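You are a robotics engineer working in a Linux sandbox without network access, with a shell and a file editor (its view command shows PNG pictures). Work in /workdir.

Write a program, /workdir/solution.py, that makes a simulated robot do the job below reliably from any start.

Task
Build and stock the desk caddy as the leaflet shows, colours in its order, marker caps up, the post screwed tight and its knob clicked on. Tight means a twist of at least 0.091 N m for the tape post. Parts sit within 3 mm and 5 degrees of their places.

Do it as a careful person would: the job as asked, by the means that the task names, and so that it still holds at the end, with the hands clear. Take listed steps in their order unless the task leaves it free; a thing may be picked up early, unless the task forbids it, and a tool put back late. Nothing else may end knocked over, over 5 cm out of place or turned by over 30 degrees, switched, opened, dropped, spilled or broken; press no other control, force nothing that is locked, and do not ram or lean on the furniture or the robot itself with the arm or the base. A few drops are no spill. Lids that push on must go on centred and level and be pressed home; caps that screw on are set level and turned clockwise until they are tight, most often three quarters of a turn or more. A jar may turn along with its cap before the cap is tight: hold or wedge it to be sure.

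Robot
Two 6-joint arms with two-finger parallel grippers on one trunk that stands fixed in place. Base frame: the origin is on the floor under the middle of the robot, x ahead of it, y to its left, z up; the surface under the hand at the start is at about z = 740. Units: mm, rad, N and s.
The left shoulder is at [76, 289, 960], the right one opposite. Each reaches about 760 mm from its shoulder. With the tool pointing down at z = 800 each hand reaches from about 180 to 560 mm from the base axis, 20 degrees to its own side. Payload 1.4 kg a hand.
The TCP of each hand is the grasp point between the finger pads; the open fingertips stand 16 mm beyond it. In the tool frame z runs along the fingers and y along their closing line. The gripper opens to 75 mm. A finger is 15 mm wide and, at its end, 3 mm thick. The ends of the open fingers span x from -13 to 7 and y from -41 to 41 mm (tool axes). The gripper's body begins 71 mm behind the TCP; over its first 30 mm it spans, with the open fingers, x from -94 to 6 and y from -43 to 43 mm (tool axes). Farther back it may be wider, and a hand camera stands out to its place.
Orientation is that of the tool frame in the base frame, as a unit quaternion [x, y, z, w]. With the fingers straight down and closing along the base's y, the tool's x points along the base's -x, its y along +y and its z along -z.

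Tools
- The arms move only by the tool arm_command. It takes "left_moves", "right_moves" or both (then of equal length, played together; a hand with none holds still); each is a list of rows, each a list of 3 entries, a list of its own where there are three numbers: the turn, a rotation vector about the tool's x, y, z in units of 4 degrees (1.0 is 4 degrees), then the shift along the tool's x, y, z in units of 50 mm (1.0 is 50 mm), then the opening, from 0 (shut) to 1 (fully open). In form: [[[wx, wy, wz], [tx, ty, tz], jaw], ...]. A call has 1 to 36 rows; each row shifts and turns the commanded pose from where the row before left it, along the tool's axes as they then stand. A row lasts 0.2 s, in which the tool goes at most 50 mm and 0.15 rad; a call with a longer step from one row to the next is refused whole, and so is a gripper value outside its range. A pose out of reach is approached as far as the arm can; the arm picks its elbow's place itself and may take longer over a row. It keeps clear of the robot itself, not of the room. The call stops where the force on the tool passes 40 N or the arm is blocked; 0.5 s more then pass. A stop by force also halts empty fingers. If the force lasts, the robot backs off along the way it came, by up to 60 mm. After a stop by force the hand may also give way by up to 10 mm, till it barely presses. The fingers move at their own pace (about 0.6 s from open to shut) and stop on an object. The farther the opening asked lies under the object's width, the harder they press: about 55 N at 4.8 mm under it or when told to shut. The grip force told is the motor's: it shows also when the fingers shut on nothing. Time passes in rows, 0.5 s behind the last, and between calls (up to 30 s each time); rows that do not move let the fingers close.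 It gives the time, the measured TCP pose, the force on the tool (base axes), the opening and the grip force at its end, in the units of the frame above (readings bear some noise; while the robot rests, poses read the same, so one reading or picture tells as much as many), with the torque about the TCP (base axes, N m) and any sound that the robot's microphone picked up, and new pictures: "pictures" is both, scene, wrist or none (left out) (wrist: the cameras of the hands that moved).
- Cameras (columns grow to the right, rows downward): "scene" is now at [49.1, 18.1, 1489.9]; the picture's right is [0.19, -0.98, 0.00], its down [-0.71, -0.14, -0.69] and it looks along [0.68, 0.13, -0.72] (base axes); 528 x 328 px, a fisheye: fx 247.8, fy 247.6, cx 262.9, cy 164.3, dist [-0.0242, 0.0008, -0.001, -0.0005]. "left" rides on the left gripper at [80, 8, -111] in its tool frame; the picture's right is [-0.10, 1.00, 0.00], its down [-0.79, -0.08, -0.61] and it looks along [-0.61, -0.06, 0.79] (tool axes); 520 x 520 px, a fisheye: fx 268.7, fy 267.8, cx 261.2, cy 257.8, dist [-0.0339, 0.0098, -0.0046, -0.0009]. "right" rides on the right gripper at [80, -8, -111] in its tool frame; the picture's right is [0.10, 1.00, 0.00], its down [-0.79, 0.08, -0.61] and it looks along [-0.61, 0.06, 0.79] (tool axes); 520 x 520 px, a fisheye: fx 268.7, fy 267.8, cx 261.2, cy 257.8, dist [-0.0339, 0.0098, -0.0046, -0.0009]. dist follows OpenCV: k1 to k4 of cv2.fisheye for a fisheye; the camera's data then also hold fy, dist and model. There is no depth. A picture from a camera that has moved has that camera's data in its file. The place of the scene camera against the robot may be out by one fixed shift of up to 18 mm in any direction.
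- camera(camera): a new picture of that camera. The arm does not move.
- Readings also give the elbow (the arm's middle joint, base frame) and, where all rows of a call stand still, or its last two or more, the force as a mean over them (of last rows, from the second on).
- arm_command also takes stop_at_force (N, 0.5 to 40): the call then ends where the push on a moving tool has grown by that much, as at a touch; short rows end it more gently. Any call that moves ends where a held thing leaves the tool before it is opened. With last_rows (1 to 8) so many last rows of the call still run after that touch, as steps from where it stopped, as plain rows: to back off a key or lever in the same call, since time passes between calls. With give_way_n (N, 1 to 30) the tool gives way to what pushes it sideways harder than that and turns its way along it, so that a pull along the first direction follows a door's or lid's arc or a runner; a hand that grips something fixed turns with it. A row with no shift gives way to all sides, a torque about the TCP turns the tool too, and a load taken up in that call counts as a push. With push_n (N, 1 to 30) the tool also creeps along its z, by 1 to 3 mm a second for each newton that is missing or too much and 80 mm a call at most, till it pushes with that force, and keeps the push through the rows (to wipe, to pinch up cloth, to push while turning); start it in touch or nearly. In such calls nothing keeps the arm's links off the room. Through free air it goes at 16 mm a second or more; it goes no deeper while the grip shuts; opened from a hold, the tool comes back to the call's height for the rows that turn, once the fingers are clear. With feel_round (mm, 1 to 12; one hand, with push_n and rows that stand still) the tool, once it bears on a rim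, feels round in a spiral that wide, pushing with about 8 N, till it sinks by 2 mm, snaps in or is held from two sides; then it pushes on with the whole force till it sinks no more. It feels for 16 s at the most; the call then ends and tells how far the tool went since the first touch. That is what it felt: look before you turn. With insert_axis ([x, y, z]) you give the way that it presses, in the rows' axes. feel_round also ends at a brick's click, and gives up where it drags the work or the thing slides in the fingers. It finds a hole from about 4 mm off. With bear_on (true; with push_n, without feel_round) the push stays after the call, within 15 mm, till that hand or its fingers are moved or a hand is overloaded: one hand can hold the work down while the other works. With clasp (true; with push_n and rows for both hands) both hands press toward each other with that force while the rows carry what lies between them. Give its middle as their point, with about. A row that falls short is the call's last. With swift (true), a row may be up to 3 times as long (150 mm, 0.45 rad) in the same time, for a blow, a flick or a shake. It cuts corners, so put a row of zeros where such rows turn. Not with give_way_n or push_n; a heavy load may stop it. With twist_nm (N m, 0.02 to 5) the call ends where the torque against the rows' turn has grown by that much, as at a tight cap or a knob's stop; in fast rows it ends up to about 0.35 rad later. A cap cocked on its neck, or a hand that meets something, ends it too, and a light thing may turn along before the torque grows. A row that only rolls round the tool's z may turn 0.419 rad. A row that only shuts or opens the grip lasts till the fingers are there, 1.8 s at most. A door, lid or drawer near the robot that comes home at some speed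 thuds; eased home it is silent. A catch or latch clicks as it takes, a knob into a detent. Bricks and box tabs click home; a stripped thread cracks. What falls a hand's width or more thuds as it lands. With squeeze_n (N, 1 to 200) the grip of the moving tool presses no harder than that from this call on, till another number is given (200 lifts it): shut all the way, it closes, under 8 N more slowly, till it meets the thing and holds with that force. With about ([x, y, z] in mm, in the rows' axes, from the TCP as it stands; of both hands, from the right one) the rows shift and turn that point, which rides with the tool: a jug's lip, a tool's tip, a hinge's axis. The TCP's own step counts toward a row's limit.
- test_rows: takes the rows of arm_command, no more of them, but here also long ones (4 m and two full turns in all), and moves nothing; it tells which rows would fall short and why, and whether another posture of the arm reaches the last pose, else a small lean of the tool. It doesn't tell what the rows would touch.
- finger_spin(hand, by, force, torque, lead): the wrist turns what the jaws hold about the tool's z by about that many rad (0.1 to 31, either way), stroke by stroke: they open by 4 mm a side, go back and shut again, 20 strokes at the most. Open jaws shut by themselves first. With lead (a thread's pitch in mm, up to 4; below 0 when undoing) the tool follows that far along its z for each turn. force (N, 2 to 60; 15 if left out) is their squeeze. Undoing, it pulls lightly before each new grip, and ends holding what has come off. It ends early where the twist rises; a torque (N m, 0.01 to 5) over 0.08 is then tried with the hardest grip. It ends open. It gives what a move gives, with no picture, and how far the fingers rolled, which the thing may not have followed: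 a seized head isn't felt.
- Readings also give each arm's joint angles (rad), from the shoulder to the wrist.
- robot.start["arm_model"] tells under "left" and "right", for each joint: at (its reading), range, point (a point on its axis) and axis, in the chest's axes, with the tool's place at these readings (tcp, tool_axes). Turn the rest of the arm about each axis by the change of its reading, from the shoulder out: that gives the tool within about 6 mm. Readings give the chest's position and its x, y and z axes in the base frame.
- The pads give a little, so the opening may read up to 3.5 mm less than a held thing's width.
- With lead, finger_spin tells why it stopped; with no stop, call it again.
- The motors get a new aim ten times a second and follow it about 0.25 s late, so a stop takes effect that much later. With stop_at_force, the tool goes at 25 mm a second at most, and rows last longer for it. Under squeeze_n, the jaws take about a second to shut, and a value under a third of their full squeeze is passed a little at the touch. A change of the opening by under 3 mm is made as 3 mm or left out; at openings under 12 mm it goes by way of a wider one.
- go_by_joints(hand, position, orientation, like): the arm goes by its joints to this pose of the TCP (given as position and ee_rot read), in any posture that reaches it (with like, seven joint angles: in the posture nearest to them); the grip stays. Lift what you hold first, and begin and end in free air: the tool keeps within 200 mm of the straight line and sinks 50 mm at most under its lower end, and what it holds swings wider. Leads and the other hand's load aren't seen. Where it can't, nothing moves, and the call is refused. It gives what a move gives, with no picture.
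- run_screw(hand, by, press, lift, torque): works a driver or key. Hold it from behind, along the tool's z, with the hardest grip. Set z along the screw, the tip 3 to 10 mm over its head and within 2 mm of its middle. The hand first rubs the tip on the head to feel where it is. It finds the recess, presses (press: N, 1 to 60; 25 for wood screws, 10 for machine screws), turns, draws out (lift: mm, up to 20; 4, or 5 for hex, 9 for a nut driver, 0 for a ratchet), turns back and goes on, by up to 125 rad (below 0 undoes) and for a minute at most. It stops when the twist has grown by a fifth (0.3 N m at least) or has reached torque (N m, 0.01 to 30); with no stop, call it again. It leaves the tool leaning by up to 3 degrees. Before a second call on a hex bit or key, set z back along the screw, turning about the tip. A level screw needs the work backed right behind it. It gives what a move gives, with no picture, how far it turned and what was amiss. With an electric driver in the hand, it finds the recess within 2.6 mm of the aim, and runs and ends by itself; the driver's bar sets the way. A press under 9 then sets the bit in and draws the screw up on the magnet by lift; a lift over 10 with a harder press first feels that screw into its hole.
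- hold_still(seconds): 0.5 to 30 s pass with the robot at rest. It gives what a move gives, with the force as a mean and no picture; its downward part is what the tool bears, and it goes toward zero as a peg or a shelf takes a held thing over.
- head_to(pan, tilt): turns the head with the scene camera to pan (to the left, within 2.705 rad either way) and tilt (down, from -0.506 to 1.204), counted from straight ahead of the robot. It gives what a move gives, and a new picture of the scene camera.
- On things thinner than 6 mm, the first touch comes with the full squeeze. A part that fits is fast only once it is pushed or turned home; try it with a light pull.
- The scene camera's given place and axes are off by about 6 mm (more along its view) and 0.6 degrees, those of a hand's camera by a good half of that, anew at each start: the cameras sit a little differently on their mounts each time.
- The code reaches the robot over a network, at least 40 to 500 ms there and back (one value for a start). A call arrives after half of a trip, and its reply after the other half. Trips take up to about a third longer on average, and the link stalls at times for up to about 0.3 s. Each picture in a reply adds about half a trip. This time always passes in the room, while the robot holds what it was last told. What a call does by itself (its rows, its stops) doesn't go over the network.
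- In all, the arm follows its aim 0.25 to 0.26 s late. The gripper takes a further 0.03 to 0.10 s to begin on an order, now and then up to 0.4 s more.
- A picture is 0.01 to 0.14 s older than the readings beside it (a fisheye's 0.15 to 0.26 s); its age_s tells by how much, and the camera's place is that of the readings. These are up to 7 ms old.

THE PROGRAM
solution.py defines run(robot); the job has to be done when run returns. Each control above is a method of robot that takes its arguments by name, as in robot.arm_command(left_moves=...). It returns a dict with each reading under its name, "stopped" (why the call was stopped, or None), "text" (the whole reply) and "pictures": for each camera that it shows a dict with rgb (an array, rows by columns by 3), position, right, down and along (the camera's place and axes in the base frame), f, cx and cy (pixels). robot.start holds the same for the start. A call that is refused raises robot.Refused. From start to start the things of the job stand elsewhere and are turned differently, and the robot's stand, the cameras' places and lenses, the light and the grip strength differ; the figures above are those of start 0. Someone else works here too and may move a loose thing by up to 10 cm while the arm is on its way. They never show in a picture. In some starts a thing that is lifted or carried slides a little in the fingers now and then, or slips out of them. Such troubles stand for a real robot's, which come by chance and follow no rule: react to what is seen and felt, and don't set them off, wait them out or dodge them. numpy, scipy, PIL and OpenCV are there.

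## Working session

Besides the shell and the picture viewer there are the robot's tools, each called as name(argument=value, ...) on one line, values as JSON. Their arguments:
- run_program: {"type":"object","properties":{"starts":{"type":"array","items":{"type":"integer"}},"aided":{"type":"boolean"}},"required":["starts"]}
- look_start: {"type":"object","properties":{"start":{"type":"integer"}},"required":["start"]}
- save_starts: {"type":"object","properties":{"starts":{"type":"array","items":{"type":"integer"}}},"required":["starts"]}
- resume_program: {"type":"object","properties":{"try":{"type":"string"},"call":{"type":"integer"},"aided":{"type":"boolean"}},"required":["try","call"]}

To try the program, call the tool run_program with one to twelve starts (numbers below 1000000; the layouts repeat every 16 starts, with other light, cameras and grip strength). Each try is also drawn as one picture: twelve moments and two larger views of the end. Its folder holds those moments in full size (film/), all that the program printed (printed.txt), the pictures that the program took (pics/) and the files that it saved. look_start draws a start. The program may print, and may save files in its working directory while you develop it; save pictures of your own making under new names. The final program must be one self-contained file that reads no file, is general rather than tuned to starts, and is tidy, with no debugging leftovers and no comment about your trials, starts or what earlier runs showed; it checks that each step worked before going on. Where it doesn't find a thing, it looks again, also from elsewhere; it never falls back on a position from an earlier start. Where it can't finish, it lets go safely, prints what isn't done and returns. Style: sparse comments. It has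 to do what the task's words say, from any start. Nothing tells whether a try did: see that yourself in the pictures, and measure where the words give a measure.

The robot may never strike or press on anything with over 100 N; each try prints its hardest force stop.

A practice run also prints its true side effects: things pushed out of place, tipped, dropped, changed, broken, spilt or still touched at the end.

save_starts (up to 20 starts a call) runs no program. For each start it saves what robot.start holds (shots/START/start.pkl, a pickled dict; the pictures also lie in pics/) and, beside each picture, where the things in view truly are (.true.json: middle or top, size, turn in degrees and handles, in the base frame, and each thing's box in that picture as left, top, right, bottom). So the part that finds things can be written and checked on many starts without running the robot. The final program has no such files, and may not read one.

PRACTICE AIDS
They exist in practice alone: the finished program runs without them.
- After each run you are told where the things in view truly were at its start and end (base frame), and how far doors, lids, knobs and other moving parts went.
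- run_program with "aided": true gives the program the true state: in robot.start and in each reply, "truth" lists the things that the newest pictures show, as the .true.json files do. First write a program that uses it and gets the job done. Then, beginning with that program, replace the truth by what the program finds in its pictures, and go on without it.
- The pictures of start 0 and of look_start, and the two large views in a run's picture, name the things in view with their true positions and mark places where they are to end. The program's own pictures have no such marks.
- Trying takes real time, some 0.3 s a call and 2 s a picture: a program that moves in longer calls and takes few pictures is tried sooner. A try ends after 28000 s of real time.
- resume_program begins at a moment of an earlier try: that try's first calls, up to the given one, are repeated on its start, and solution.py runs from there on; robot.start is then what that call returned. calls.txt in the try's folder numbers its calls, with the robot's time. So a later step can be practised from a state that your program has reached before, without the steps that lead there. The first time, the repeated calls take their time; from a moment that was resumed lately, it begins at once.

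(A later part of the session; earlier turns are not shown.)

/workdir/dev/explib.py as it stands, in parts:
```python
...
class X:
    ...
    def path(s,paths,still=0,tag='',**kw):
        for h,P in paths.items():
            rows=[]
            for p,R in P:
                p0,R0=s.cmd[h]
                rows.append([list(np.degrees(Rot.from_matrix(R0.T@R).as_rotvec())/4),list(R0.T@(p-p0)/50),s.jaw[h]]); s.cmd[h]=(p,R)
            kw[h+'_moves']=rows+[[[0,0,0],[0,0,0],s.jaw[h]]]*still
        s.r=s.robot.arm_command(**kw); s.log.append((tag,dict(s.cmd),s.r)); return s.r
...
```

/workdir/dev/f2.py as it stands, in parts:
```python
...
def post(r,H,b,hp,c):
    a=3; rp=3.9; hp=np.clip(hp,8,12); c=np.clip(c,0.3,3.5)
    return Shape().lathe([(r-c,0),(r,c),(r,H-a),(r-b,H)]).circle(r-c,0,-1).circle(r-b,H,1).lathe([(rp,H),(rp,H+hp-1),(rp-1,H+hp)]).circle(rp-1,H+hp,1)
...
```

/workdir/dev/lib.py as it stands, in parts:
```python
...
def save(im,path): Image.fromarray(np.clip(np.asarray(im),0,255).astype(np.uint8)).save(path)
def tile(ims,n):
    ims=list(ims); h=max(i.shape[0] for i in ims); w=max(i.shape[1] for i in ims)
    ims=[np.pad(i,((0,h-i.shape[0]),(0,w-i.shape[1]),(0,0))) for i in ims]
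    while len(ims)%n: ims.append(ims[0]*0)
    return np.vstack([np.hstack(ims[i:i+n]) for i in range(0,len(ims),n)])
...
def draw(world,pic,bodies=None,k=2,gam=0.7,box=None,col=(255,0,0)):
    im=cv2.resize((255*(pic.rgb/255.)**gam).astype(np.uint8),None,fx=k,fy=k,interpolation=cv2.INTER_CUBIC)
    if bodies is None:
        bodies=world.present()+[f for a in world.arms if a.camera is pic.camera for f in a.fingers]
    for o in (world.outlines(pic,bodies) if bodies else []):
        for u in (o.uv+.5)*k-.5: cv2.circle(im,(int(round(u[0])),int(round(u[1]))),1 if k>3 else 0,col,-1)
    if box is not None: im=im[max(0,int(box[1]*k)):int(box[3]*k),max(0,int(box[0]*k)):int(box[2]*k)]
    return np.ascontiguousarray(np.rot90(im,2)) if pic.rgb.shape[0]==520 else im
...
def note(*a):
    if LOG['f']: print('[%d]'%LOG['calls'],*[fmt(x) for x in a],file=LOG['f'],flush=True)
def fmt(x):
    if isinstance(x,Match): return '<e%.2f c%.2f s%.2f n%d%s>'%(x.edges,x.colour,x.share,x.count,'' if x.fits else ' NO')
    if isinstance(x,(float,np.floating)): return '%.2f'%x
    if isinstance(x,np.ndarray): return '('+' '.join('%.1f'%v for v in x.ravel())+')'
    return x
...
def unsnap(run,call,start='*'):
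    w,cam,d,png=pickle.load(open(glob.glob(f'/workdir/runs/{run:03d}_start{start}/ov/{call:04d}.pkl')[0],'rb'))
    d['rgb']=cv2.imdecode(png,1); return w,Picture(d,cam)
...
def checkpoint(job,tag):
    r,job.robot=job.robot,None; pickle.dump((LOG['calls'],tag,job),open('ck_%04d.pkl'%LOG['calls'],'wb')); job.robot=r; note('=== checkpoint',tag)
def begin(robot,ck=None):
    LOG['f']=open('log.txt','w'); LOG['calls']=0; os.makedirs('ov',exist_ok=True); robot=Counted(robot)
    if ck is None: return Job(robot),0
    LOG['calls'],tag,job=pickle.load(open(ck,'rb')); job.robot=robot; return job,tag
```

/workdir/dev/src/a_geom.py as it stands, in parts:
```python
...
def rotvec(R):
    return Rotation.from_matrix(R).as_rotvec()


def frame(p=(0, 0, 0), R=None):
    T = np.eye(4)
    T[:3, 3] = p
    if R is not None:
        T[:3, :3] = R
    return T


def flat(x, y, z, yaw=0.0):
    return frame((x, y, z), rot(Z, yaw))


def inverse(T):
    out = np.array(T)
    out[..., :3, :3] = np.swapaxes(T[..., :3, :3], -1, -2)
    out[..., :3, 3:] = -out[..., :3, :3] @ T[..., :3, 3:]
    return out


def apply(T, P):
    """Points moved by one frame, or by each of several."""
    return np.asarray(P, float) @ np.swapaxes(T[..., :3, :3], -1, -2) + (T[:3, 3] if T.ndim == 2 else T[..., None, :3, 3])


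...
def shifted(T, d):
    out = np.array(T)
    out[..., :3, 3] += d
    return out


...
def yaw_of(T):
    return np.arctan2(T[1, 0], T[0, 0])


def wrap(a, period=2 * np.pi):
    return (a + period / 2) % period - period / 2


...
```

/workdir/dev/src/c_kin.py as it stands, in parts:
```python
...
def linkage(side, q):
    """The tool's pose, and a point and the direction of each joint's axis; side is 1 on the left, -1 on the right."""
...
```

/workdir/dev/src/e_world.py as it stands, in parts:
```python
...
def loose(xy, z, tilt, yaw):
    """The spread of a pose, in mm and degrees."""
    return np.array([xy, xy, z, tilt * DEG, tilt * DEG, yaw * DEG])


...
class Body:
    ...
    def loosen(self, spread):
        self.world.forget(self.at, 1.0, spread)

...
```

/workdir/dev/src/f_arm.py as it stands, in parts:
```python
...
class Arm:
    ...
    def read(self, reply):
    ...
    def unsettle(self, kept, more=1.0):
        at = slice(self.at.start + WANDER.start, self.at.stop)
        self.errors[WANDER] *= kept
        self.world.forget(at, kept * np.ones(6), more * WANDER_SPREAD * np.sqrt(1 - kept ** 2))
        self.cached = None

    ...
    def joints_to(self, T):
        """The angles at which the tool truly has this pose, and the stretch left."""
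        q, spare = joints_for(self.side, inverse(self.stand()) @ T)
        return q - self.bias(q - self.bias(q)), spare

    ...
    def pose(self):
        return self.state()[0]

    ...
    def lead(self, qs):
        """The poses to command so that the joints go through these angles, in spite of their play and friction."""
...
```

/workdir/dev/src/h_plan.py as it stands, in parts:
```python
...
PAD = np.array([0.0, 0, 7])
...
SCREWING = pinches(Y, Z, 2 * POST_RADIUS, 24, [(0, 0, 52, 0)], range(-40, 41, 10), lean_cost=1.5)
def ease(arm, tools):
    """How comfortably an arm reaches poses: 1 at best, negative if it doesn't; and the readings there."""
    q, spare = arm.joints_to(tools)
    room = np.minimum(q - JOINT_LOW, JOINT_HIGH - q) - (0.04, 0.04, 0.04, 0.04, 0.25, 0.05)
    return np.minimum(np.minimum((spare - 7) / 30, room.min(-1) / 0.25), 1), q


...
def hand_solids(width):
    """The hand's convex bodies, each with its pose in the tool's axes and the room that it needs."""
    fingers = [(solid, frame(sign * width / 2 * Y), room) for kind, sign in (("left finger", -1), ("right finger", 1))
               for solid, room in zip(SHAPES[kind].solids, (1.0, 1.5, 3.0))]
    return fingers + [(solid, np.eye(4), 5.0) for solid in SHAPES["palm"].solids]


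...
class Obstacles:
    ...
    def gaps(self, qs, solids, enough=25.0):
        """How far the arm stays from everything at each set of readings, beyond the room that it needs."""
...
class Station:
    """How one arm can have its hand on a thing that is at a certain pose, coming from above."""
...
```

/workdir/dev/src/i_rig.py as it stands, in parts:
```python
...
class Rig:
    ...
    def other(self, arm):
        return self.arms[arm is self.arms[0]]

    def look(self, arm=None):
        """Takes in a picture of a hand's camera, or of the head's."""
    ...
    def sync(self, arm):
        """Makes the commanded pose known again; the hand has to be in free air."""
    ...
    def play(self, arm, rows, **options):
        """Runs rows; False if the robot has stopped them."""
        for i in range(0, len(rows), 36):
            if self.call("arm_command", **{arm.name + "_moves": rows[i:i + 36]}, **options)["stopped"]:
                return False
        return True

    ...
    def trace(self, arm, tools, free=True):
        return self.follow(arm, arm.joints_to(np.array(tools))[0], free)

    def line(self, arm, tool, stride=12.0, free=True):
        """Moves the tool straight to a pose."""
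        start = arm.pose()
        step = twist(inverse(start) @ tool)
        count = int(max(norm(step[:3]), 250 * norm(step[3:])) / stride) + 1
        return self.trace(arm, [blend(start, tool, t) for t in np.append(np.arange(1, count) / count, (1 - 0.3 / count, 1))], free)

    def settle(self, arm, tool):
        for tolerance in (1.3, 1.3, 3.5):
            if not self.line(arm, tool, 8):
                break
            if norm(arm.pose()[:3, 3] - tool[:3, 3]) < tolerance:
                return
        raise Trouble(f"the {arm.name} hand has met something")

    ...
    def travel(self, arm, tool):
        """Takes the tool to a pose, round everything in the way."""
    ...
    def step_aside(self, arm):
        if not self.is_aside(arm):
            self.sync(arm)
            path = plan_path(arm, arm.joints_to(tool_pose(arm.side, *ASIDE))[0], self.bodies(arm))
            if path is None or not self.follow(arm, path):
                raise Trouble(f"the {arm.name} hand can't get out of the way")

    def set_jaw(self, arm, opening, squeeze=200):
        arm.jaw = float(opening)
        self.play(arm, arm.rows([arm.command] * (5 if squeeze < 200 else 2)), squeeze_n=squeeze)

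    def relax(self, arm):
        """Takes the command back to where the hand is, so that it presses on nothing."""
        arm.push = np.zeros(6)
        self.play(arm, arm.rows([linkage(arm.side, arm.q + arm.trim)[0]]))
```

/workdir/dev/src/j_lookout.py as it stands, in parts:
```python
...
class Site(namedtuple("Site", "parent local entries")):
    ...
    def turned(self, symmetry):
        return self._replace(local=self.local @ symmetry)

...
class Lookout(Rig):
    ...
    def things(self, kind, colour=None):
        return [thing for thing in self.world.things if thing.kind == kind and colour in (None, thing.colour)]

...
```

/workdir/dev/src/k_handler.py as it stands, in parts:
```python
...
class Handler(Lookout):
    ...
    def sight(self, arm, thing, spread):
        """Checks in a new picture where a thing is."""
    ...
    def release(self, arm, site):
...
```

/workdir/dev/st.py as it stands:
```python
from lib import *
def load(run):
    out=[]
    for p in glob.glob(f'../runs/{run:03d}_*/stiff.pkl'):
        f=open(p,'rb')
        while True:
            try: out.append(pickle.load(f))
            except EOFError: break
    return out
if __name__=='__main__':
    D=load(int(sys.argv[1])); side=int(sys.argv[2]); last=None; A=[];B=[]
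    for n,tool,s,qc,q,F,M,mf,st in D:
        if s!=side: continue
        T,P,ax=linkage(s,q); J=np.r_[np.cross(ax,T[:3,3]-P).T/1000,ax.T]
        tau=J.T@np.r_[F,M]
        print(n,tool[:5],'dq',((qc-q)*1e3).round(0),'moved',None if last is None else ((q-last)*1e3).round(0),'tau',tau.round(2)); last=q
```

```bash
cd /workdir/dev; python - <<'E'
from lib import *
np.set_printoptions(precision=2,suppress=True)
for call in (67,72):
    w,p=unsnap(25,call); a=w.arms[0]; b=[t for t in w.things if t.kind=='base'][0]
    if call==72:
        w0,_=unsnap(25,67)
        for m,m0 in zip(w.members,w0.members):
            if isinstance(m,Arm): m.errors=m0.errors.copy(); m.cached=None
            elif m.kind!='post': m.local=m0.local
        p.aim()
    before=a.pose().copy(); a.unsettle(0.0,15); b.loosen(loose(8,0,0,4)); w.look(p)
    print(before[:3,3],a.pose()[:3,3],np.degrees(rotvec(a.pose()[:3,:3]@before[:3,:3].T)),np.degrees(a.errors[WANDER]),'base',b.pose()[:3,3],np.degrees(yaw_of(b.pose())))
    print([(str(t),fmt(t.match)) for t in w.things if t.match])
    save(draw(w,p,k=2,col=(0,255,255))[200:950,100:1000],'../tmp/a%d.png'%call)
save(tile([np.array(Image.open('../tmp/a%d.png'%c)) for c in (67,72)],2),'../tmp/a.png')
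E
```

```text
[466.45 -12.84 815.96] [461.78  -8.79 814.09] [ 0.51  1.08 -1.47] [-0.07 -0.12  0.87  0.47 -0.3  -1.42] base [482.37  94.65 739.29] -101.42115935079163
[('leaflet', '<e0.53 c0.30 s0.20 n119>'), ('base', '<e0.95 c0.62 s0.72 n535>'), ('post', '<e0.67 c0.01 s0.71 n118>'), ('knob', '<e0.49 c0.33 s0.43 n43>'), ('orange roll', '<e0.98 c0.94 s1.00 n147>'), ('purple roll', '<e0.98 c0.84 s1.00 n147>'), ('black roll', '<e0.56 c0.42 s1.00 n146>'), ('long rack', '<e0.08 c0.66 s0.22 n137 NO>'), ('long wall', '<e0.12 c0.63 s0.22 n93 NO>'), ('marker rack', '<e0.72 c0.59 s0.50 n128>'), ('red marker', '<e0.87 c0.83 s0.46 n52>'), ('green marker', '<e0.92 c0.50 s0.10 n12>')]
[486.74 -20.27 831.29] [490.42 -18.61 831.91] [-0.08 -0.43  0.31] [-0.32  0.06 -0.22 -0.24  0.15 -0.02] base [475.5   94.64 739.13] -100.31336315050474
[('leaflet', '<e0.96 c0.29 s0.19 n109>'), ('base', '<e0.99 c0.38 s0.44 n293>'), ('plate', '<e1.00 c0.85 s0.70 n161>'), ('post', '<e0.76 c0.13 s0.75 n126>'), ('yellow memo', '<e0.82 c0.86 s1.00 n165>'), ('pink memo', '<e0.78 c0.76 s0.50 n82>'), ('black roll', '<e0.95 c0.17 s0.91 n124>'), ('long rack', '<e0.89 c0.36 s0.60 n397>'), ('long wall', '<e0.93 c0.22 s0.69 n305>'), ('long wall', '<e0.95 c0.54 s0.42 n187>'), ('cross rack', '<e0.97 c0.50 s0.06 n35>'), ('cross wall', '<e0.82 c0.50 s0.05 n11>'), ('cross wall', '<e0.61 c0.50 s0.09 n18>'), ('cross wall', '<e0.90 c0.76 s0.18 n38>'), ('marker rack', '<e0.80 c0.55 s0.60 n134>'), ('green marker', '<e0.84 c0.95 s0.41 n49>'), ('blue marker', '<e0.84 c0.86 s0.70 n85>')]
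```

View /workdir/tmp/a.png

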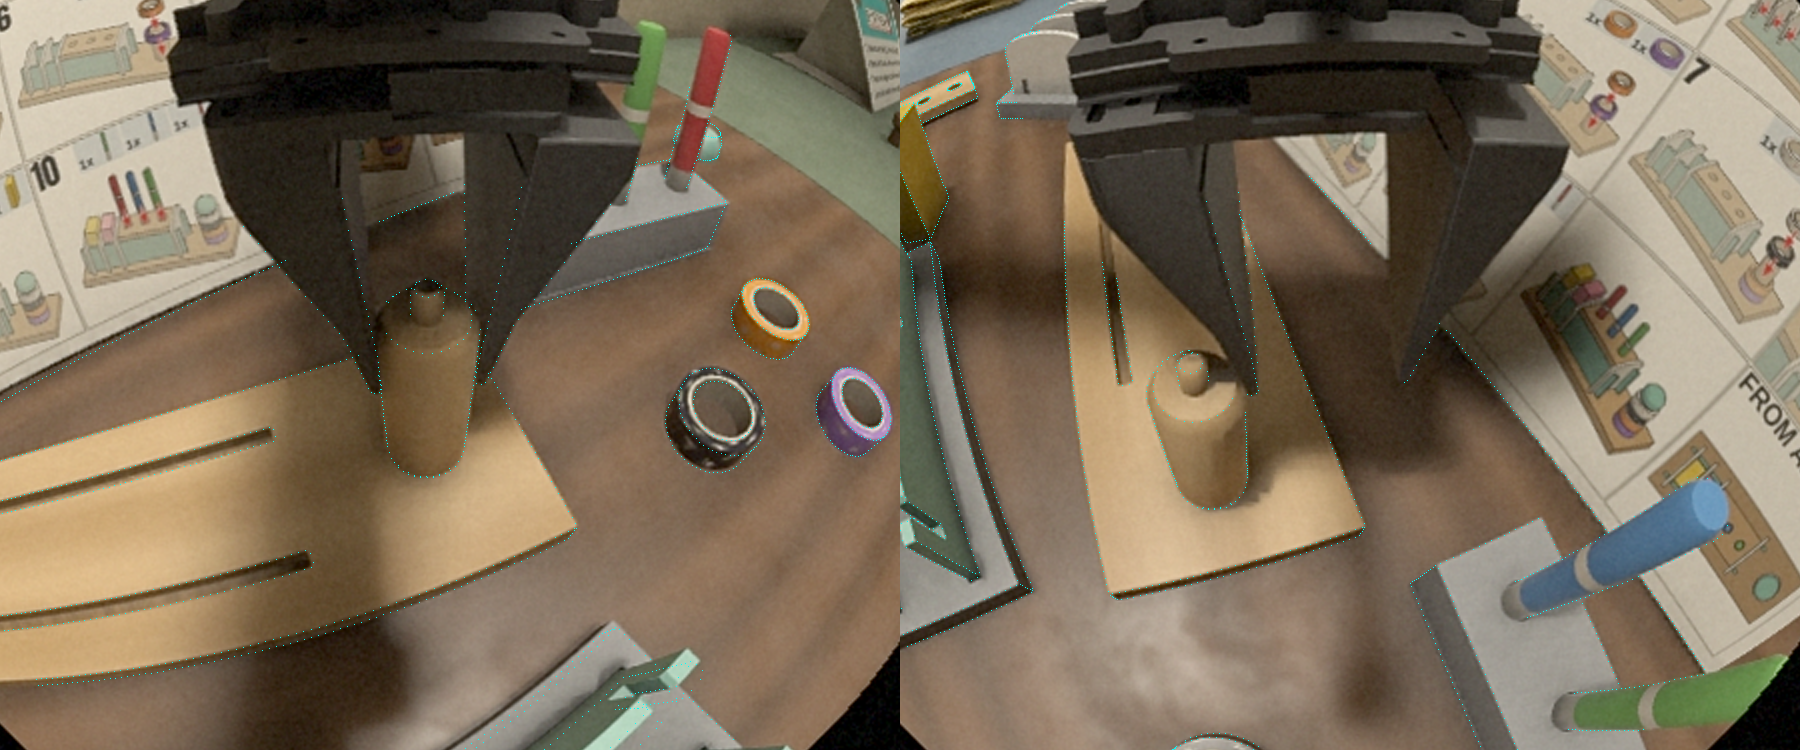

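```bash
cd /workdir/dev/src; python - <<'E'
def sub(f,a,b,n=1):
    s=open(f).read(); assert s.count(a)>=1,(f,a); open(f,'w').write(s.replace(a,b) if n==0 else s.replace(a,b,n))
s=open('h_plan.py').read()
s+='''

def best_arc(arms, post):
    """The hand, the grasp and the clockwise series of poses with which a standing post is best turned."""
    turns, options = np.array([flat(0, 0, 0, -a * DEG) for a in range(0, 360, 5)]), []
    for arm in arms:
        station = Station(arm, post, post.pose(), 0)
        for grasp in SCREWING:
            tools = post.pose() @ turns @ grasp.tool
            eases, qs = ease(arm, tools)
            eases[ease(arm, shifted(tools, 35 * Z))[0] < 0] = 0
            for i in np.flatnonzero(eases > 0.15):
                eases[i] *= station.obstacles.gaps(qs[i:i + 1], hand_solids(grasp.opening), 5.0)[0] > 3
            for first, count in product(range(len(turns)), (6, 9, 12, 15, 18, 21)):
                arc = (first + np.arange(count + 1)) % len(turns)
                if eases[arc].min() > 0.15:
                    options.append((np.log(count) + eases[arc].min() - grasp.cost, arm, grasp, turns[arc]))
    return max(options, key=lambda option: option[0])[1:] if options else None
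'''
open('h_plan.py','w').write(s)
E
cd /workdir; cat > solution.py <<'E'
import sys; sys.path.insert(0,'/workdir/dev')
from lib import *
def run(robot):
    job,first=begin(robot,'/workdir/runs/024_start14/ck_0065.pkl')
    arm=job.arms[0]; post=arm.held; site=job.site; base=job.base
    job.release(arm,site._replace(local=shifted(site.local,2.7*Z)))
    def state(tag):
        r=job.robot.last
        note(tag,'post',post.local[:3,3],post.match,'base',base.pose()[:2,3],np.degrees(yaw_of(base.pose())),'F',arm.force,'M',np.array(r[arm.name+'_wrist_torque'])*100,'w',arm.width,'q6',arm.q[5])
    arm,grasp,arc=best_arc(job.arms,post); note(arm.name,grasp.tool,len(arc))
    job.step_aside(job.other(arm)); arm.jaw=grasp.opening
    job.travel(arm,shifted(post.pose()@arc[0]@grasp.tool,32*Z)); job.sight(arm,post,loose(2,0,0,1)); state('over')
    for k in range(14):
        post.local=frame(post.local[:3,3],site.local[:3,:3]); y0=yaw_of(base.pose())
        job.settle(arm,post.pose()@arc[0]@grasp.tool); job.set_jaw(arm,0,200); state('shut')
        job.trace(arm,shifted(post.pose()@arc@grasp.tool,-2*Z),free=False); state('turned')
        note('   off',(inverse(post.pose()@arc[-1])@arm.pose()@inverse(grasp.tool))[:3,3])
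        job.relax(arm); job.set_jaw(arm,grasp.opening)
        here=shifted(post.pose(),(apply(arm.pose(),PAD)-post.pose()[:3,3])*(1,1,0))
        job.trace(arm,here@arc[::-2]@grasp.tool)
        post.loosen(loose(0.1,0.7,0.1,0)); job.sight(arm,post,loose(4,0,0,6)); state('back %d'%k)
        checkpoint(job,k)
        if abs(wrap(yaw_of(base.pose())-y0))>8*DEG: break
E
```

```text
(no output)
```

resume_program(try="024_start14", call=65)

```text
start 14: the program ran to its end; ended at 391 s after 105 calls; force stops 0; side effects: none; picture: runs/026_start14/film.png
truly, at the start (base frame, mm): caddy base middle [464.0, 97.0, 753.0], turned -101.0 degrees; long caddy wall middle [298.0, 74.0, 772.0], turned -85.0 degrees; long caddy wall middle [340.0, 77.0, 772.0], turned -85.0 degrees; caddy cross wall middle [519.0, 412.0, 777.0], turned -38.0 degrees; caddy cross wall middle [496.0, 382.0, 777.0], turned -38.0 degrees; caddy cross wall middle [473.0, 353.0, 777.0], turned -38.0 degrees; caddy cross wall middle [449.0, 323.0, 777.0], turned -38.0 degrees; marker plate middle [329.0, 405.0, 748.0], turned -171.0 degrees; red felt marker middle [496.0, -200.0, 805.0], turned -101.0 degrees; blue felt marker middle [513.0, -110.0, 805.0], turned -101.0 degrees; green felt marker middle [504.0, -155.0, 805.0], turned -101.0 degrees; yellow memo block middle [339.0, 230.0, 779.0], turned 161.0 degrees; pink memo block middle [255.0, 282.0, 779.0], turned 170.0 degrees; purple tape roll middle [345.0, -190.0, 747.0], turned 10.0 degrees; orange tape roll middle [413.0, -197.0, 747.0], turned -175.0 degrees; black tape roll middle [397.0, -118.0, 747.0], turned 152.0 degrees
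truly, at the end (base frame, mm): caddy base middle [475.0, 101.0, 753.0], turned -120.0 degrees; long caddy wall middle [298.0, 74.0, 772.0], turned -85.0 degrees; long caddy wall middle [340.0, 77.0, 772.0], turned -85.0 degrees; caddy cross wall middle [496.0, 382.0, 777.0], turned -38.0 degrees; caddy cross wall middle [473.0, 353.0, 777.0], turned -38.0 degrees; caddy cross wall middle [449.0, 323.0, 777.0], turned -38.0 degrees; marker plate middle [329.0, 405.0, 748.0], turned -171.0 degrees; red felt marker middle [496.0, -200.0, 805.0], turned -101.0 degrees; blue felt marker middle [513.0, -110.0, 805.0], turned -101.0 degrees; green felt marker middle [504.0, -155.0, 805.0], turned -101.0 degrees; yellow memo block middle [339.0, 230.0, 779.0], turned 161.0 degrees; pink memo block middle [255.0, 282.0, 779.0], turned 170.0 degrees; purple tape roll middle [345.0, -190.0, 747.0], turned 10.0 degrees; orange tape roll middle [413.0, -197.0, 747.0], turned -175.0 degrees; black tape roll middle [397.0, -118.0, 747.0], turned 152.0 degrees; white tape roll middle [299.0, -321.0, 747.0], turned -110.0 degrees
```

```bash
cd /workdir; cat runs/026_*/log.txt | cut -c1-300
```

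```text
[69]   sight post <e0.83 c0.14 s0.95 n159>
[69]   released (0.0 -0.2 0.2 -0.4 -0.3 0.0)
[69] left (-1.0 0.0 0.2 -1.2 0.0 1.0 0.0 0.0 -0.2 0.0 -1.0 58.9 0.0 0.0 0.0 1.0) 22
[71]   sight post <e0.72 c0.00 s0.94 n153>
[71] over post (106.4 0.3 16.0) <e0.72 c0.00 s0.94 n153> base (471.5 100.9) -101.47 F (-5.2 5.2 -1.0) M (-8.0 0.0 1.0) w 50.50 q6 1.73
[75] shut post (106.4 0.3 16.0) <e0.72 c0.00 s0.94 n153> base (471.5 100.9) -101.47 F (-0.8 1.4 -0.3) M (-10.0 1.0 0.0) w 25.50 q6 1.73
[76] turned post (106.4 0.3 16.0) <e0.72 c0.00 s0.94 n153> base (471.5 100.9) -101.47 F (-1.0 1.6 0.1) M (-5.0 -20.0 7.0) w 25.50 q6 -0.07
[76]    off (0.6 0.5 -0.7)
[80]   sight post <e0.61 c0.00 s0.93 n147>
[80] back 0 post (106.3 0.2 14.6) <e0.61 c0.00 s0.93 n147> base (471.9 100.8) -101.45 F (-0.5 1.6 -0.6) M (-5.0 0.0 -5.0) w 50.50 q6 1.64
[80] === checkpoint 0
[84] shut post (106.3 0.2 14.6) <e0.61 c0.00 s0.93 n147> base (471.9 100.8) -101.45 F (-4.3 2.8 -0.3) M (-10.0 -7.0 2.0) w 25.50 q6 1.73
[85] turned post (106.3 0.2 14.6) <e0.61 c0.00 s0.93 n147> base (471.9 100.8) -101.45 F (3.8 -3.8 1.8) M (-1.0 -13.0 9.0) w 25.50 q6 -0.08
[85]    off (-0.5 -0.0 -1.9)
[89]   sight post <e0.71 c0.00 s0.93 n147>
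[89] back 1 post (106.3 0.1 14.2) <e0.71 c0.00 s0.93 n147> base (472.4 99.9) -101.77 F (1.4 -1.5 -0.9) M (-1.0 3.0 -6.0) w 50.50 q6 1.64
[89] === checkpoint 1
[93] shut post (106.3 0.1 14.2) <e0.71 c0.00 s0.93 n147> base (472.4 99.9) -101.77 F (-7.7 6.0 0.0) M (-5.0 -5.0 1.0) w 25.50 q6 1.72
[94] turned post (106.3 0.1 14.2) <e0.71 c0.00 s0.93 n147> base (472.4 99.9) -101.77 F (-7.8 6.9 0.2) M (1.0 0.0 9.0) w 25.50 q6 -0.08
[94]    off (1.0 0.6 1.2)
[98]   sight post <e0.74 c0.00 s0.93 n147>
[98] back 2 post (106.2 0.1 13.8) <e0.74 c0.00 s0.93 n147> base (473.0 99.9) -101.58 F (-2.6 2.1 -0.4) M (-2.0 -4.0 -6.0) w 50.50 q6 1.64
[98] === checkpoint 2
[102] shut post (106.2 0.1 13.8) <e0.74 c0.00 s0.93 n147> base (473.0 99.9) -101.58 F (4.7 -3.0 0.3) M (3.0 7.0 1.0) w 25.50 q6 1.72
[103] turned post (106.2 0.1 13.8) <e0.74 c0.00 s0.93 n147> base (473.0 99.9) -101.58 F (-0.7 2.2 -0.1) M (0.0 -1.0 7.0) w 25.50 q6 -0.07
[103]    off (0.0 0.3 -1.4)
[107]   sight post <e0.72 c0.00 s0.87 n137>
[107] back 3 post (106.2 0.0 13.5) <e0.72 c0.00 s0.87 n137> base (472.7 100.5) -101.87 F (-1.9 1.2 -0.5) M (-4.0 0.0 -4.0) w 50.50 q6 1.64
[107] === checkpoint 3
[111] shut post (106.2 0.0 13.5) <e0.72 c0.00 s0.87 n137> base (472.7 100.5) -101.87 F (5.4 -4.3 1.1) M (-1.0 13.0 0.0) w 25.50 q6 1.72
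[112] turned post (106.2 0.0 13.5) <e0.72 c0.00 s0.87 n137> base (472.7 100.5) -101.87 F (-2.8 3.3 -0.2) M (-13.0 0.0 5.0) w 25.50 q6 -0.07
[112]    off (-0.2 -0.6 -1.3)
[116]   sight post <e0.64 c0.01 s0.87 n137>
[116] back 4 post (106.2 -0.1 13.2) <e0.64 c0.01 s0.87 n137> base (472.4 100.0) -102.30 F (-0.4 0.7 -0.5) M (-5.0 -1.0 -6.0) w 50.50 q6 1.63
[116] === checkpoint 4
[120] shut post (106.2 -0.1 13.2) <e0.64 c0.01 s0.87 n137> base (472.4 100.0) -102.30 F (4.1 -0.9 0.4) M (3.0 18.0 5.0) w 25.50 q6 1.71
[121] turned post (106.2 -0.1 13.2) <e0.64 c0.01 s0.87 n137> base (472.4 100.0) -102.30 F (-0.9 1.9 0.1) M (-2.0 2.0 7.0) w 25.50 q6 -0.08
[121]    off (-0.8 0.7 0.5)
[125]   sight post <e0.64 c0.00 s0.87 n137>
[125] back 5 post (106.1 -0.2 12.9) <e0.64 c0.00 s0.87 n137> base (472.5 99.9) -102.37 F (-4.3 3.1 -0.6) M (-5.0 -2.0 -5.0) w 50.50 q6 1.62
[125] === checkpoint 5
[129] shut post (106.1 -0.2 12.9) <e0.64 c0.00 s0.87 n137> base (472.5 99.9) -102.37 F (1.5 -0.9 0.3) M (-9.0 -6.0 0.0) w 25.80 q6 1.71
[130] turned post (106.1 -0.2 12.9) <e0.64 c0.00 s0.87 n137> base (472.5 99.9) -102.37 F (2.0 -0.6 0.0) M (-2.0 -6.0 8.0) w 25.50 q6 -0.08
[130]    off (0.2 1.3 -2.0)
[134]   sight post <e0.66 c0.00 s0.87 n137>
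[134] back 6 post (106.2 -0.2 12.7) <e0.66 c0.00 s0.87 n137> base (472.8 101.0) -102.64 F (-1.9 1.8 -1.5) M (-6.0 -6.0 -1.0) w 50.50 q6 1.62
[134] === checkpoint 6
[138] shut post (106.2 -0.2 12.7) <e0.66 c0.00 s0.87 n137> base (472.8 101.0) -102.64 F (-5.7 4.8 -1.6) M (-14.0 -8.0 -3.0) w 25.50 q6 1.71
[139] turned post (106.2 -0.2 12.7) <e0.66 c0.00 s0.87 n137> base (472.8 101.0) -102.64 F (-5.4 4.5 0.3) M (1.0 11.0 9.0) w 25.50 q6 -0.09
[139]    off (0.8 1.3 -0.1)
[143]   sight post <e0.66 c0.01 s0.75 n119>
[143] back 7 post (106.2 -0.3 12.4) <e0.66 c0.01 s0.75 n119> base (473.2 102.0) -102.64 F (-1.9 1.8 -0.9) M (-9.0 -1.0 -4.0) w 50.50 q6 1.61
[143] === checkpoint 7
[147] shut post (106.2 -0.3 12.4) <e0.66 c0.01 s0.75 n119> base (473.2 102.0) -102.64 F (-5.5 5.7 0.0) M (-24.0 -12.0 0.0) w 25.50 q6 1.70
[148] turned post (106.2 -0.3 12.4) <e0.66 c0.01 s0.75 n119> base (473.2 102.0) -102.64 F (4.0 -3.2 0.6) M (-1.0 1.0 8.0) w 25.50 q6 -0.10
[148]    off (0.6 1.0 -1.5)
[152]   sight post <e0.79 c0.02 s0.76 n120>
[152] back 8 post (106.2 -0.4 12.1) <e0.79 c0.02 s0.76 n120> base (473.3 103.0) -103.00 F (4.1 -3.4 -0.7) M (-8.0 5.0 -6.0) w 50.50 q6 1.61
[152] === checkpoint 8
[156] shut post (106.2 -0.4 12.1) <e0.79 c0.02 s0.76 n120> base (473.3 103.0) -103.00 F (-0.3 0.2 -0.3) M (4.0 1.0 3.0) w 25.50 q6 1.69
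[157] turned post (106.2 -0.4 12.1) <e0.79 c0.02 s0.76 n120> base (473.3 103.0) -103.00 F (-3.5 3.2 0.7) M (-6.0 -6.0 1.0) w 25.50 q6 -0.11
[157]    off (0.3 1.5 -1.1)
[161]   sight post <e0.71 c0.00 s0.76 n119>
[161] back 9 post (106.3 -0.4 11.8) <e0.71 c0.00 s0.76 n119> base (474.2 103.6) -103.10 F (0.3 -0.9 -0.2) M (-3.0 2.0 -7.0) w 50.50 q6 1.60
[161] === checkpoint 9
[165] shut post (106.3 -0.4 11.8) <e0.71 c0.00 s0.76 n119> base (474.2 103.6) -103.10 F (0.4 -0.5 0.5) M (-2.0 0.0 3.0) w 25.50 q6 1.69
[166] turned post (106.3 -0.4 11.8) <e0.71 c0.00 s0.76 n119> base (474.2 103.6) -103.10 F (3.7 -6.6 0.4) M (32.0 -9.0 48.0) w 25.20 q6 -0.06
[166]    off (-16.7 -5.1 -2.7)
[170]   sight post <e0.75 c0.02 s0.76 n120>
[170] back 10 post (106.4 -0.4 11.6) <e0.75 c0.02 s0.76 n120> base (481.8 104.2) -119.95 F (-1.3 1.0 -0.9) M (-7.0 3.0 -8.0) w 50.20 q6 1.61
[170] === checkpoint 10
```

```bash
cd /workdir; cat > solution.py <<'E'
import sys; sys.path.insert(0,'/workdir/dev')
from lib import *
def run(robot):
    job,first=begin(robot,'/workdir/runs/026_start14/ck_0152.pkl')
    post=job.things('post')[0]; base=job.base; site=job.site
    def state(tag):
        r=job.robot.last
        note(tag,'post',post.local[:3,3],'base',base.pose()[:2,3],np.degrees(yaw_of(base.pose())),'F',arm.force,'M',np.array(r[arm.name+'_wrist_torque'])*100,'w',arm.width,'grip',arm.grip,'q6',arm.q[5])
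    arm,grasp,arc=best_arc(job.arms,post)
    for k,(sq,tw,press) in enumerate([(15,0.15,2),(15,0.15,2),(15,0.15,2),(15,0.15,5),(15,None,5),(8,None,5),(200,0.15,8),(200,0.6,18)]):
        post.local=frame(post.local[:3,3],site.local[:3,:3])
        job.line(arm,post.pose()@arc[0]@grasp.tool); job.set_jaw(arm,0,sq); state('shut %s %s %s'%(sq,tw,press))
        way=arc if k<3 else arc[[0,0,0,1,2,3,4,5,6]]
        rows=arm.rows(arm.lead(arm.joints_to(shifted(post.pose()@way@grasp.tool,-press*Z))[0]))+arm.rows([arm.command])
        done=job.play(arm,rows,**({'twist_nm':tw} if tw else {})); state('turned')
        off=inverse(post.pose())@arm.pose()@inverse(grasp.tool); note('   off',off[:3,3],np.degrees(wrap(yaw_of(off)-yaw_of(arc[0]))))
        job.relax(arm); job.set_jaw(arm,grasp.opening); job.sync(arm)
        here=shifted(post.pose(),(apply(arm.pose(),PAD)-post.pose()[:3,3])*(1,1,0))
        job.trace(arm,here@np.array([arc[0]@flat(0,0,0,a) for a in np.linspace(wrap(yaw_of(off)-yaw_of(arc[0])),0,11)])@grasp.tool)
        post.loosen(loose(0.1,0.7,0.1,0)); job.sight(arm,post,loose(4,0,0,6)); state('back %d'%k)
        checkpoint(job,k)
E
```

```text
(no output)
```

resume_program(try="026_start14", call=152)

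```text
start 14: the program ran to its end; ended at 480 s after 57 calls; force stops 0; side effects: none; picture: runs/027_start14/film.png
truly, at the start (base frame, mm): caddy base middle [464.0, 97.0, 753.0], turned -101.0 degrees; long caddy wall middle [298.0, 74.0, 772.0], turned -85.0 degrees; long caddy wall middle [340.0, 77.0, 772.0], turned -85.0 degrees; caddy cross wall middle [519.0, 412.0, 777.0], turned -38.0 degrees; caddy cross wall middle [496.0, 382.0, 777.0], turned -38.0 degrees; caddy cross wall middle [473.0, 353.0, 777.0], turned -38.0 degrees; caddy cross wall middle [449.0, 323.0, 777.0], turned -38.0 degrees; marker plate middle [329.0, 405.0, 748.0], turned -171.0 degrees; red felt marker middle [496.0, -200.0, 805.0], turned -101.0 degrees; blue felt marker middle [513.0, -110.0, 805.0], turned -101.0 degrees; green felt marker middle [504.0, -155.0, 805.0], turned -101.0 degrees; yellow memo block middle [339.0, 230.0, 779.0], turned 161.0 degrees; pink memo block middle [255.0, 282.0, 779.0], turned 170.0 degrees; purple tape roll middle [345.0, -190.0, 747.0], turned 10.0 degrees; orange tape roll middle [413.0, -197.0, 747.0], turned -175.0 degrees; black tape roll middle [397.0, -118.0, 747.0], turned 152.0 degrees
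truly, at the end (base frame, mm): caddy base middle [470.0, 107.0, 753.0], turned -123.0 degrees; long caddy wall middle [292.0, 74.0, 772.0], turned -88.0 degrees; long caddy wall middle [334.0, 76.0, 772.0], turned -88.0 degrees; caddy cross wall middle [519.0, 412.0, 777.0], turned -38.0 degrees; caddy cross wall middle [496.0, 382.0, 777.0], turned -38.0 degrees; caddy cross wall middle [473.0, 353.0, 777.0], turned -38.0 degrees; caddy cross wall middle [449.0, 323.0, 777.0], turned -38.0 degrees; marker plate middle [329.0, 405.0, 748.0], turned -171.0 degrees; red felt marker middle [496.0, -200.0, 805.0], turned -101.0 degrees; blue felt marker middle [513.0, -110.0, 805.0], turned -101.0 degrees; green felt marker middle [504.0, -155.0, 805.0], turned -101.0 degrees; yellow memo block middle [339.0, 230.0, 779.0], turned 161.0 degrees; pink memo block middle [255.0, 282.0, 779.0], turned 170.0 degrees; purple tape roll middle [345.0, -190.0, 747.0], turned 10.0 degrees; orange tape roll middle [413.0, -197.0, 747.0], turned -175.0 degrees; black tape roll middle [397.0, -118.0, 747.0], turned 152.0 degrees
```

```bash
cd /workdir; cat runs/027_*/log.txt | grep -v sight | cut -c1-250; head -3 runs/026*/calls.txt; tail -2 runs/026*/calls.txt
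```

```text
[154] shut 15 0.15 2 post (106.2 -0.4 12.1) base (473.3 103.0) -103.00 F (5.3 -3.1 0.6) M (-2.0 2.0 -5.0) w 26.00 grip 11.70 q6 1.70
[155] turned post (106.2 -0.4 12.1) base (473.3 103.0) -103.00 F (-1.1 2.3 0.7) M (-6.0 -3.0 10.0) w 26.00 grip 10.90 q6 -0.10
[155]    off (1.9 1.4 -2.8) -104.83
[159] back 0 post (106.4 -0.4 12.0) base (473.0 105.0) -103.81 F (0.8 -1.6 -0.3) M (-6.0 2.0 -6.0) w 50.00 grip 0.10 q6 1.69
[159] === checkpoint 0
[161] shut 15 0.15 2 post (106.4 -0.4 12.0) base (473.0 105.0) -103.81 F (1.5 -0.8 -0.4) M (-8.0 -5.0 3.0) w 26.20 grip 12.40 q6 1.67
[162] turned post (106.4 -0.4 12.0) base (473.0 105.0) -103.81 F (0.2 -1.0 0.6) M (2.0 -6.0 12.0) w 21.80 grip 11.70 q6 -0.12
[162]    off (2.3 2.4 -3.4) -104.75
[166] back 1 post (106.5 -0.4 11.9) base (483.2 108.5) -116.67 F (0.8 -1.8 -0.9) M (-2.0 -1.0 -4.0) w 50.80 grip 0.50 q6 1.67
[166] === checkpoint 1
[168] shut 15 0.15 2 post (106.5 -0.4 11.9) base (483.2 108.5) -116.67 F (0.5 -0.9 0.7) M (-6.0 -5.0 7.0) w 26.00 grip 11.50 q6 1.44
[169] ODD {'stopped in row 23 (left hand)': 'the held thing left the tool; the commanded pose is now the measured one'}
[169] STOPPED stopped in row 23 (left hand): the held thing left the tool; the commanded pose is now the measured one
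[169] turned post (106.5 -0.4 11.9) base (483.2 108.5) -116.67 F (-0.4 -0.1 0.2) M (-1.0 3.0 2.0) w 0.00 grip 0.00 q6 -0.33
[169]    off (-0.3 -8.0 0.3) -104.59
[174] back 2 post (106.7 -0.3 12.5) base (477.3 114.6) -120.77 F (4.5 -0.1 -0.4) M (-1.0 -6.0 -12.0) w 50.00 grip 0.10 q6 1.45
[174] === checkpoint 2
[176] shut 15 0.15 5 post (106.7 -0.3 12.5) base (477.3 114.6) -120.77 F (3.7 -3.8 0.3) M (3.0 -5.0 11.0) w 26.00 grip 13.50 q6 1.38
[177] turned post (106.7 -0.3 12.5) base (477.3 114.6) -120.77 F (-3.1 3.2 1.4) M (6.0 -12.0 27.0) w 26.00 grip 13.60 q6 0.88
[177]    off (-3.2 0.8 -1.5) -29.23
[181] back 3 post (106.7 -0.4 12.1) base (476.3 111.2) -122.06 F (2.2 -0.4 -0.6) M (-3.0 0.0 -7.0) w 50.00 grip 0.10 q6 1.39
[181] === checkpoint 3
[183] shut 15 None 5 post (106.7 -0.4 12.1) base (476.3 111.2) -122.06 F (-1.1 0.7 0.2) M (-6.0 -5.0 4.0) w 26.00 grip 13.70 q6 1.36
[184] turned post (106.7 -0.4 12.1) base (476.3 111.2) -122.06 F (-1.5 1.5 0.8) M (0.0 -3.0 27.0) w 26.00 grip 13.90 q6 0.86
[184]    off (1.0 0.2 -0.9) -28.76
[188] back 4 post (106.8 -0.5 12.2) base (476.5 111.7) -122.38 F (-0.6 2.5 -0.2) M (-4.0 2.0 -4.0) w 50.00 grip 0.10 q6 1.37
[188] === checkpoint 4
[190] shut 8 None 5 post (106.8 -0.5 12.2) base (476.5 111.7) -122.38 F (-0.7 0.1 0.2) M (-4.0 -5.0 2.0) w 26.20 grip 6.90 q6 1.35
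[191] turned post (106.8 -0.5 12.2) base (476.5 111.7) -122.38 F (-2.2 2.3 0.8) M (-5.0 -8.0 16.0) w 26.50 grip 7.00 q6 0.85
[191]    off (-1.1 1.4 -1.3) -29.46
[195] back 5 post (106.9 -0.5 12.3) base (476.4 111.6) -122.35 F (-0.4 1.3 -1.5) M (-9.0 -2.0 -6.0) w 50.50 grip 0.00 q6 1.36
[195] === checkpoint 5
[197] shut 200 0.15 8 post (106.9 -0.5 12.3) base (476.4 111.6) -122.35 F (0.7 -1.1 0.8) M (9.0 7.0 2.0) w 25.50 grip 53.00 q6 1.35
[198] turned post (106.9 -0.5 12.3) base (476.4 111.6) -122.35 F (1.7 0.4 2.4) M (7.0 15.0 70.0) w 25.50 grip 52.70 q6 0.90
[198]    off (0.6 -1.8 0.9) -26.35
[202] back 6 post (107.0 -0.6 12.4) base (476.8 109.8) -122.88 F (-0.4 0.4 -0.1) M (-5.0 -3.0 -9.0) w 50.50 grip 0.10 q6 1.36
[202] === checkpoint 6
[204] shut 200 0.6 18 post (107.0 -0.6 12.4) base (476.8 109.8) -122.88 F (-0.9 -0.4 -0.6) M (-11.0 -2.0 0.0) w 25.50 grip 53.00 q6 1.35
[205] turned post (107.0 -0.6 12.4) base (476.8 109.8) -122.88 F (-3.4 1.3 6.1) M (9.0 5.0 72.0) w 25.50 grip 52.70 q6 0.89
[205]    off (-1.5 1.3 -2.1) -26.34
[209] back 7 post (107.1 -0.7 12.3) base (476.9 110.5) -122.94 F (0.6 -0.1 0.1) M (-3.0 2.0 -3.0) w 50.50 grip 0.10 q6 1.35
[209] === checkpoint 7
1 0.8 s go_by_joints
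2 4.3 s arm_command
3 5.2 s go_by_joints
169 389.9 s arm_command
170 390.7 s arm_command
```

```bash
cd /workdir/dev; cat z.py; python z.py 26 post 45 6 69 80 170 
```

```text
from lib import *
def crop(w,pic,t,half,k,over=True,gam=0.7):
    u=pic.project(t.centre()); box=(u[0]-half,u[1]-half,u[0]+half,u[1]+half)
    return draw(w,pic,[t] if over else [],k=k,box=box,gam=gam)
if __name__=='__main__':
    run,kind,half,k=int(sys.argv[1]),sys.argv[2],int(sys.argv[3]),int(sys.argv[4]); ims=[]
    for c in sys.argv[5:]:
        w,pic=unsnap(run,int(c)); w.look(pic)
        t=min([t for t in w.things if kind in str(t)],key=lambda t:norm(t.centre()-pic.eye)); print(c,t,fmt(t.match),t.centre())
        ims.append(crop(w,pic,t,half,k))
    save(tile(ims,min(4,len(ims))),'../tmp/a.png')
69 post <e0.83 c0.14 s0.95 n159> [450.42  -3.91 793.77]
80 post <e0.61 c0.00 s0.93 n147> [451.04  -3.57 792.02]
170 post <e0.33 c0.04 s0.70 n110 NO> [431.25  16.72 789.51]
```

View /workdir/tmp/a.png

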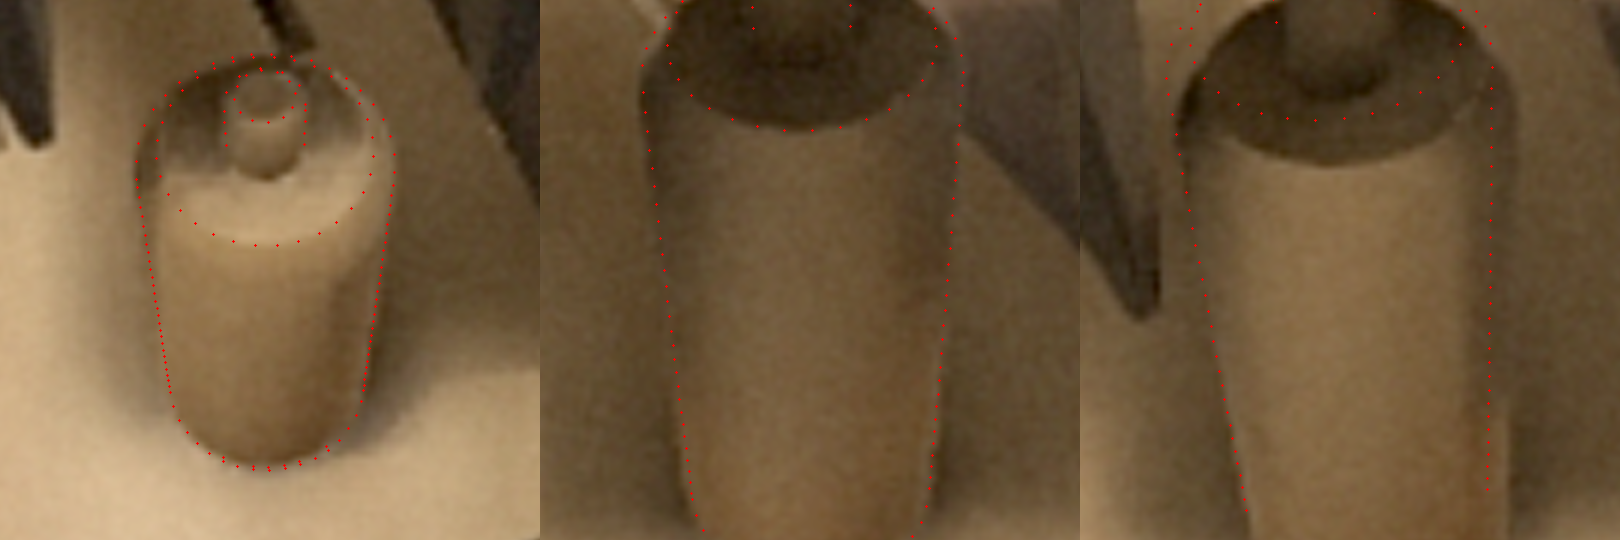

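```bash
cd /workdir/dev; cat > kp.py <<'E'
from st import *
from scipy.optimize import least_squares
R=[]
for run in (14,15,16,17,19,24,26,27):
    try: D=load(run)
    except Exception as e: print(run,e); continue
    last={}
    for n,tool,s,qc,q,F,M,mf,st in D:
        if tool=='arm_command' and not st and np.abs(qc-q).max()<0.12 and q[2]>0.6:
            T,P,ax=linkage(s,q); J=np.r_[np.cross(ax,T[:3,3]-P).T/1000,ax.T]
            moved=s in last and np.abs(q-last[s]).max()>0
            if moved: R.append((qc-q,J,np.r_[F,M]))
        last[s]=q
dq=np.array([r[0] for r in R]); J=np.array([r[1] for r in R]); W=np.array([r[2] for r in R]); print(len(R))
tau=np.einsum('nji,nj->ni',J,W)
print(np.linalg.lstsq(dq,-tau,rcond=None)[0].T)
def pred(x):
    t=-x[:6]*dq; s=np.r_[1,1,1,[x[7]]*3]; A=J*s[:,None]
    return s*np.linalg.solve(A@A.transpose(0,2,1)+x[6]**2*np.eye(6),np.einsum('nij,nj->ni',A,t)[...,None])[...,0]
r=least_squares(lambda x:((pred(x)-W)*np.r_[1,1,1,10,10,10]).ravel(),[80,80,80,10,10,10,0.05,1],loss='soft_l1'); print(r.x, np.std(pred(r.x)-W,0),np.std(W,0))
E
python kp.py
```

```text
440
[[ 20.72  -0.46   2.11  -1.98  -0.9   -1.65]
 [ 12.1   15.81  39.65   5.08  -0.48  -8.9 ]
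 [  0.94 -19.56  64.27  27.26   2.1  -14.59]
 [-12.14 -27.85  35.34  24.21   1.04  -8.55]
 [ -7.18   2.61   2.41   3.95   3.97  -1.25]
 [ -1.61   1.23  -0.12   1.07   2.18   6.07]]
[10.5  23.97 75.88 38.22  6.7  24.89 -0.   -0.  ] [2.44 2.05 1.23 0.06 0.06 0.05] [2.79 2.2  1.78 0.06 0.06 0.07]
```

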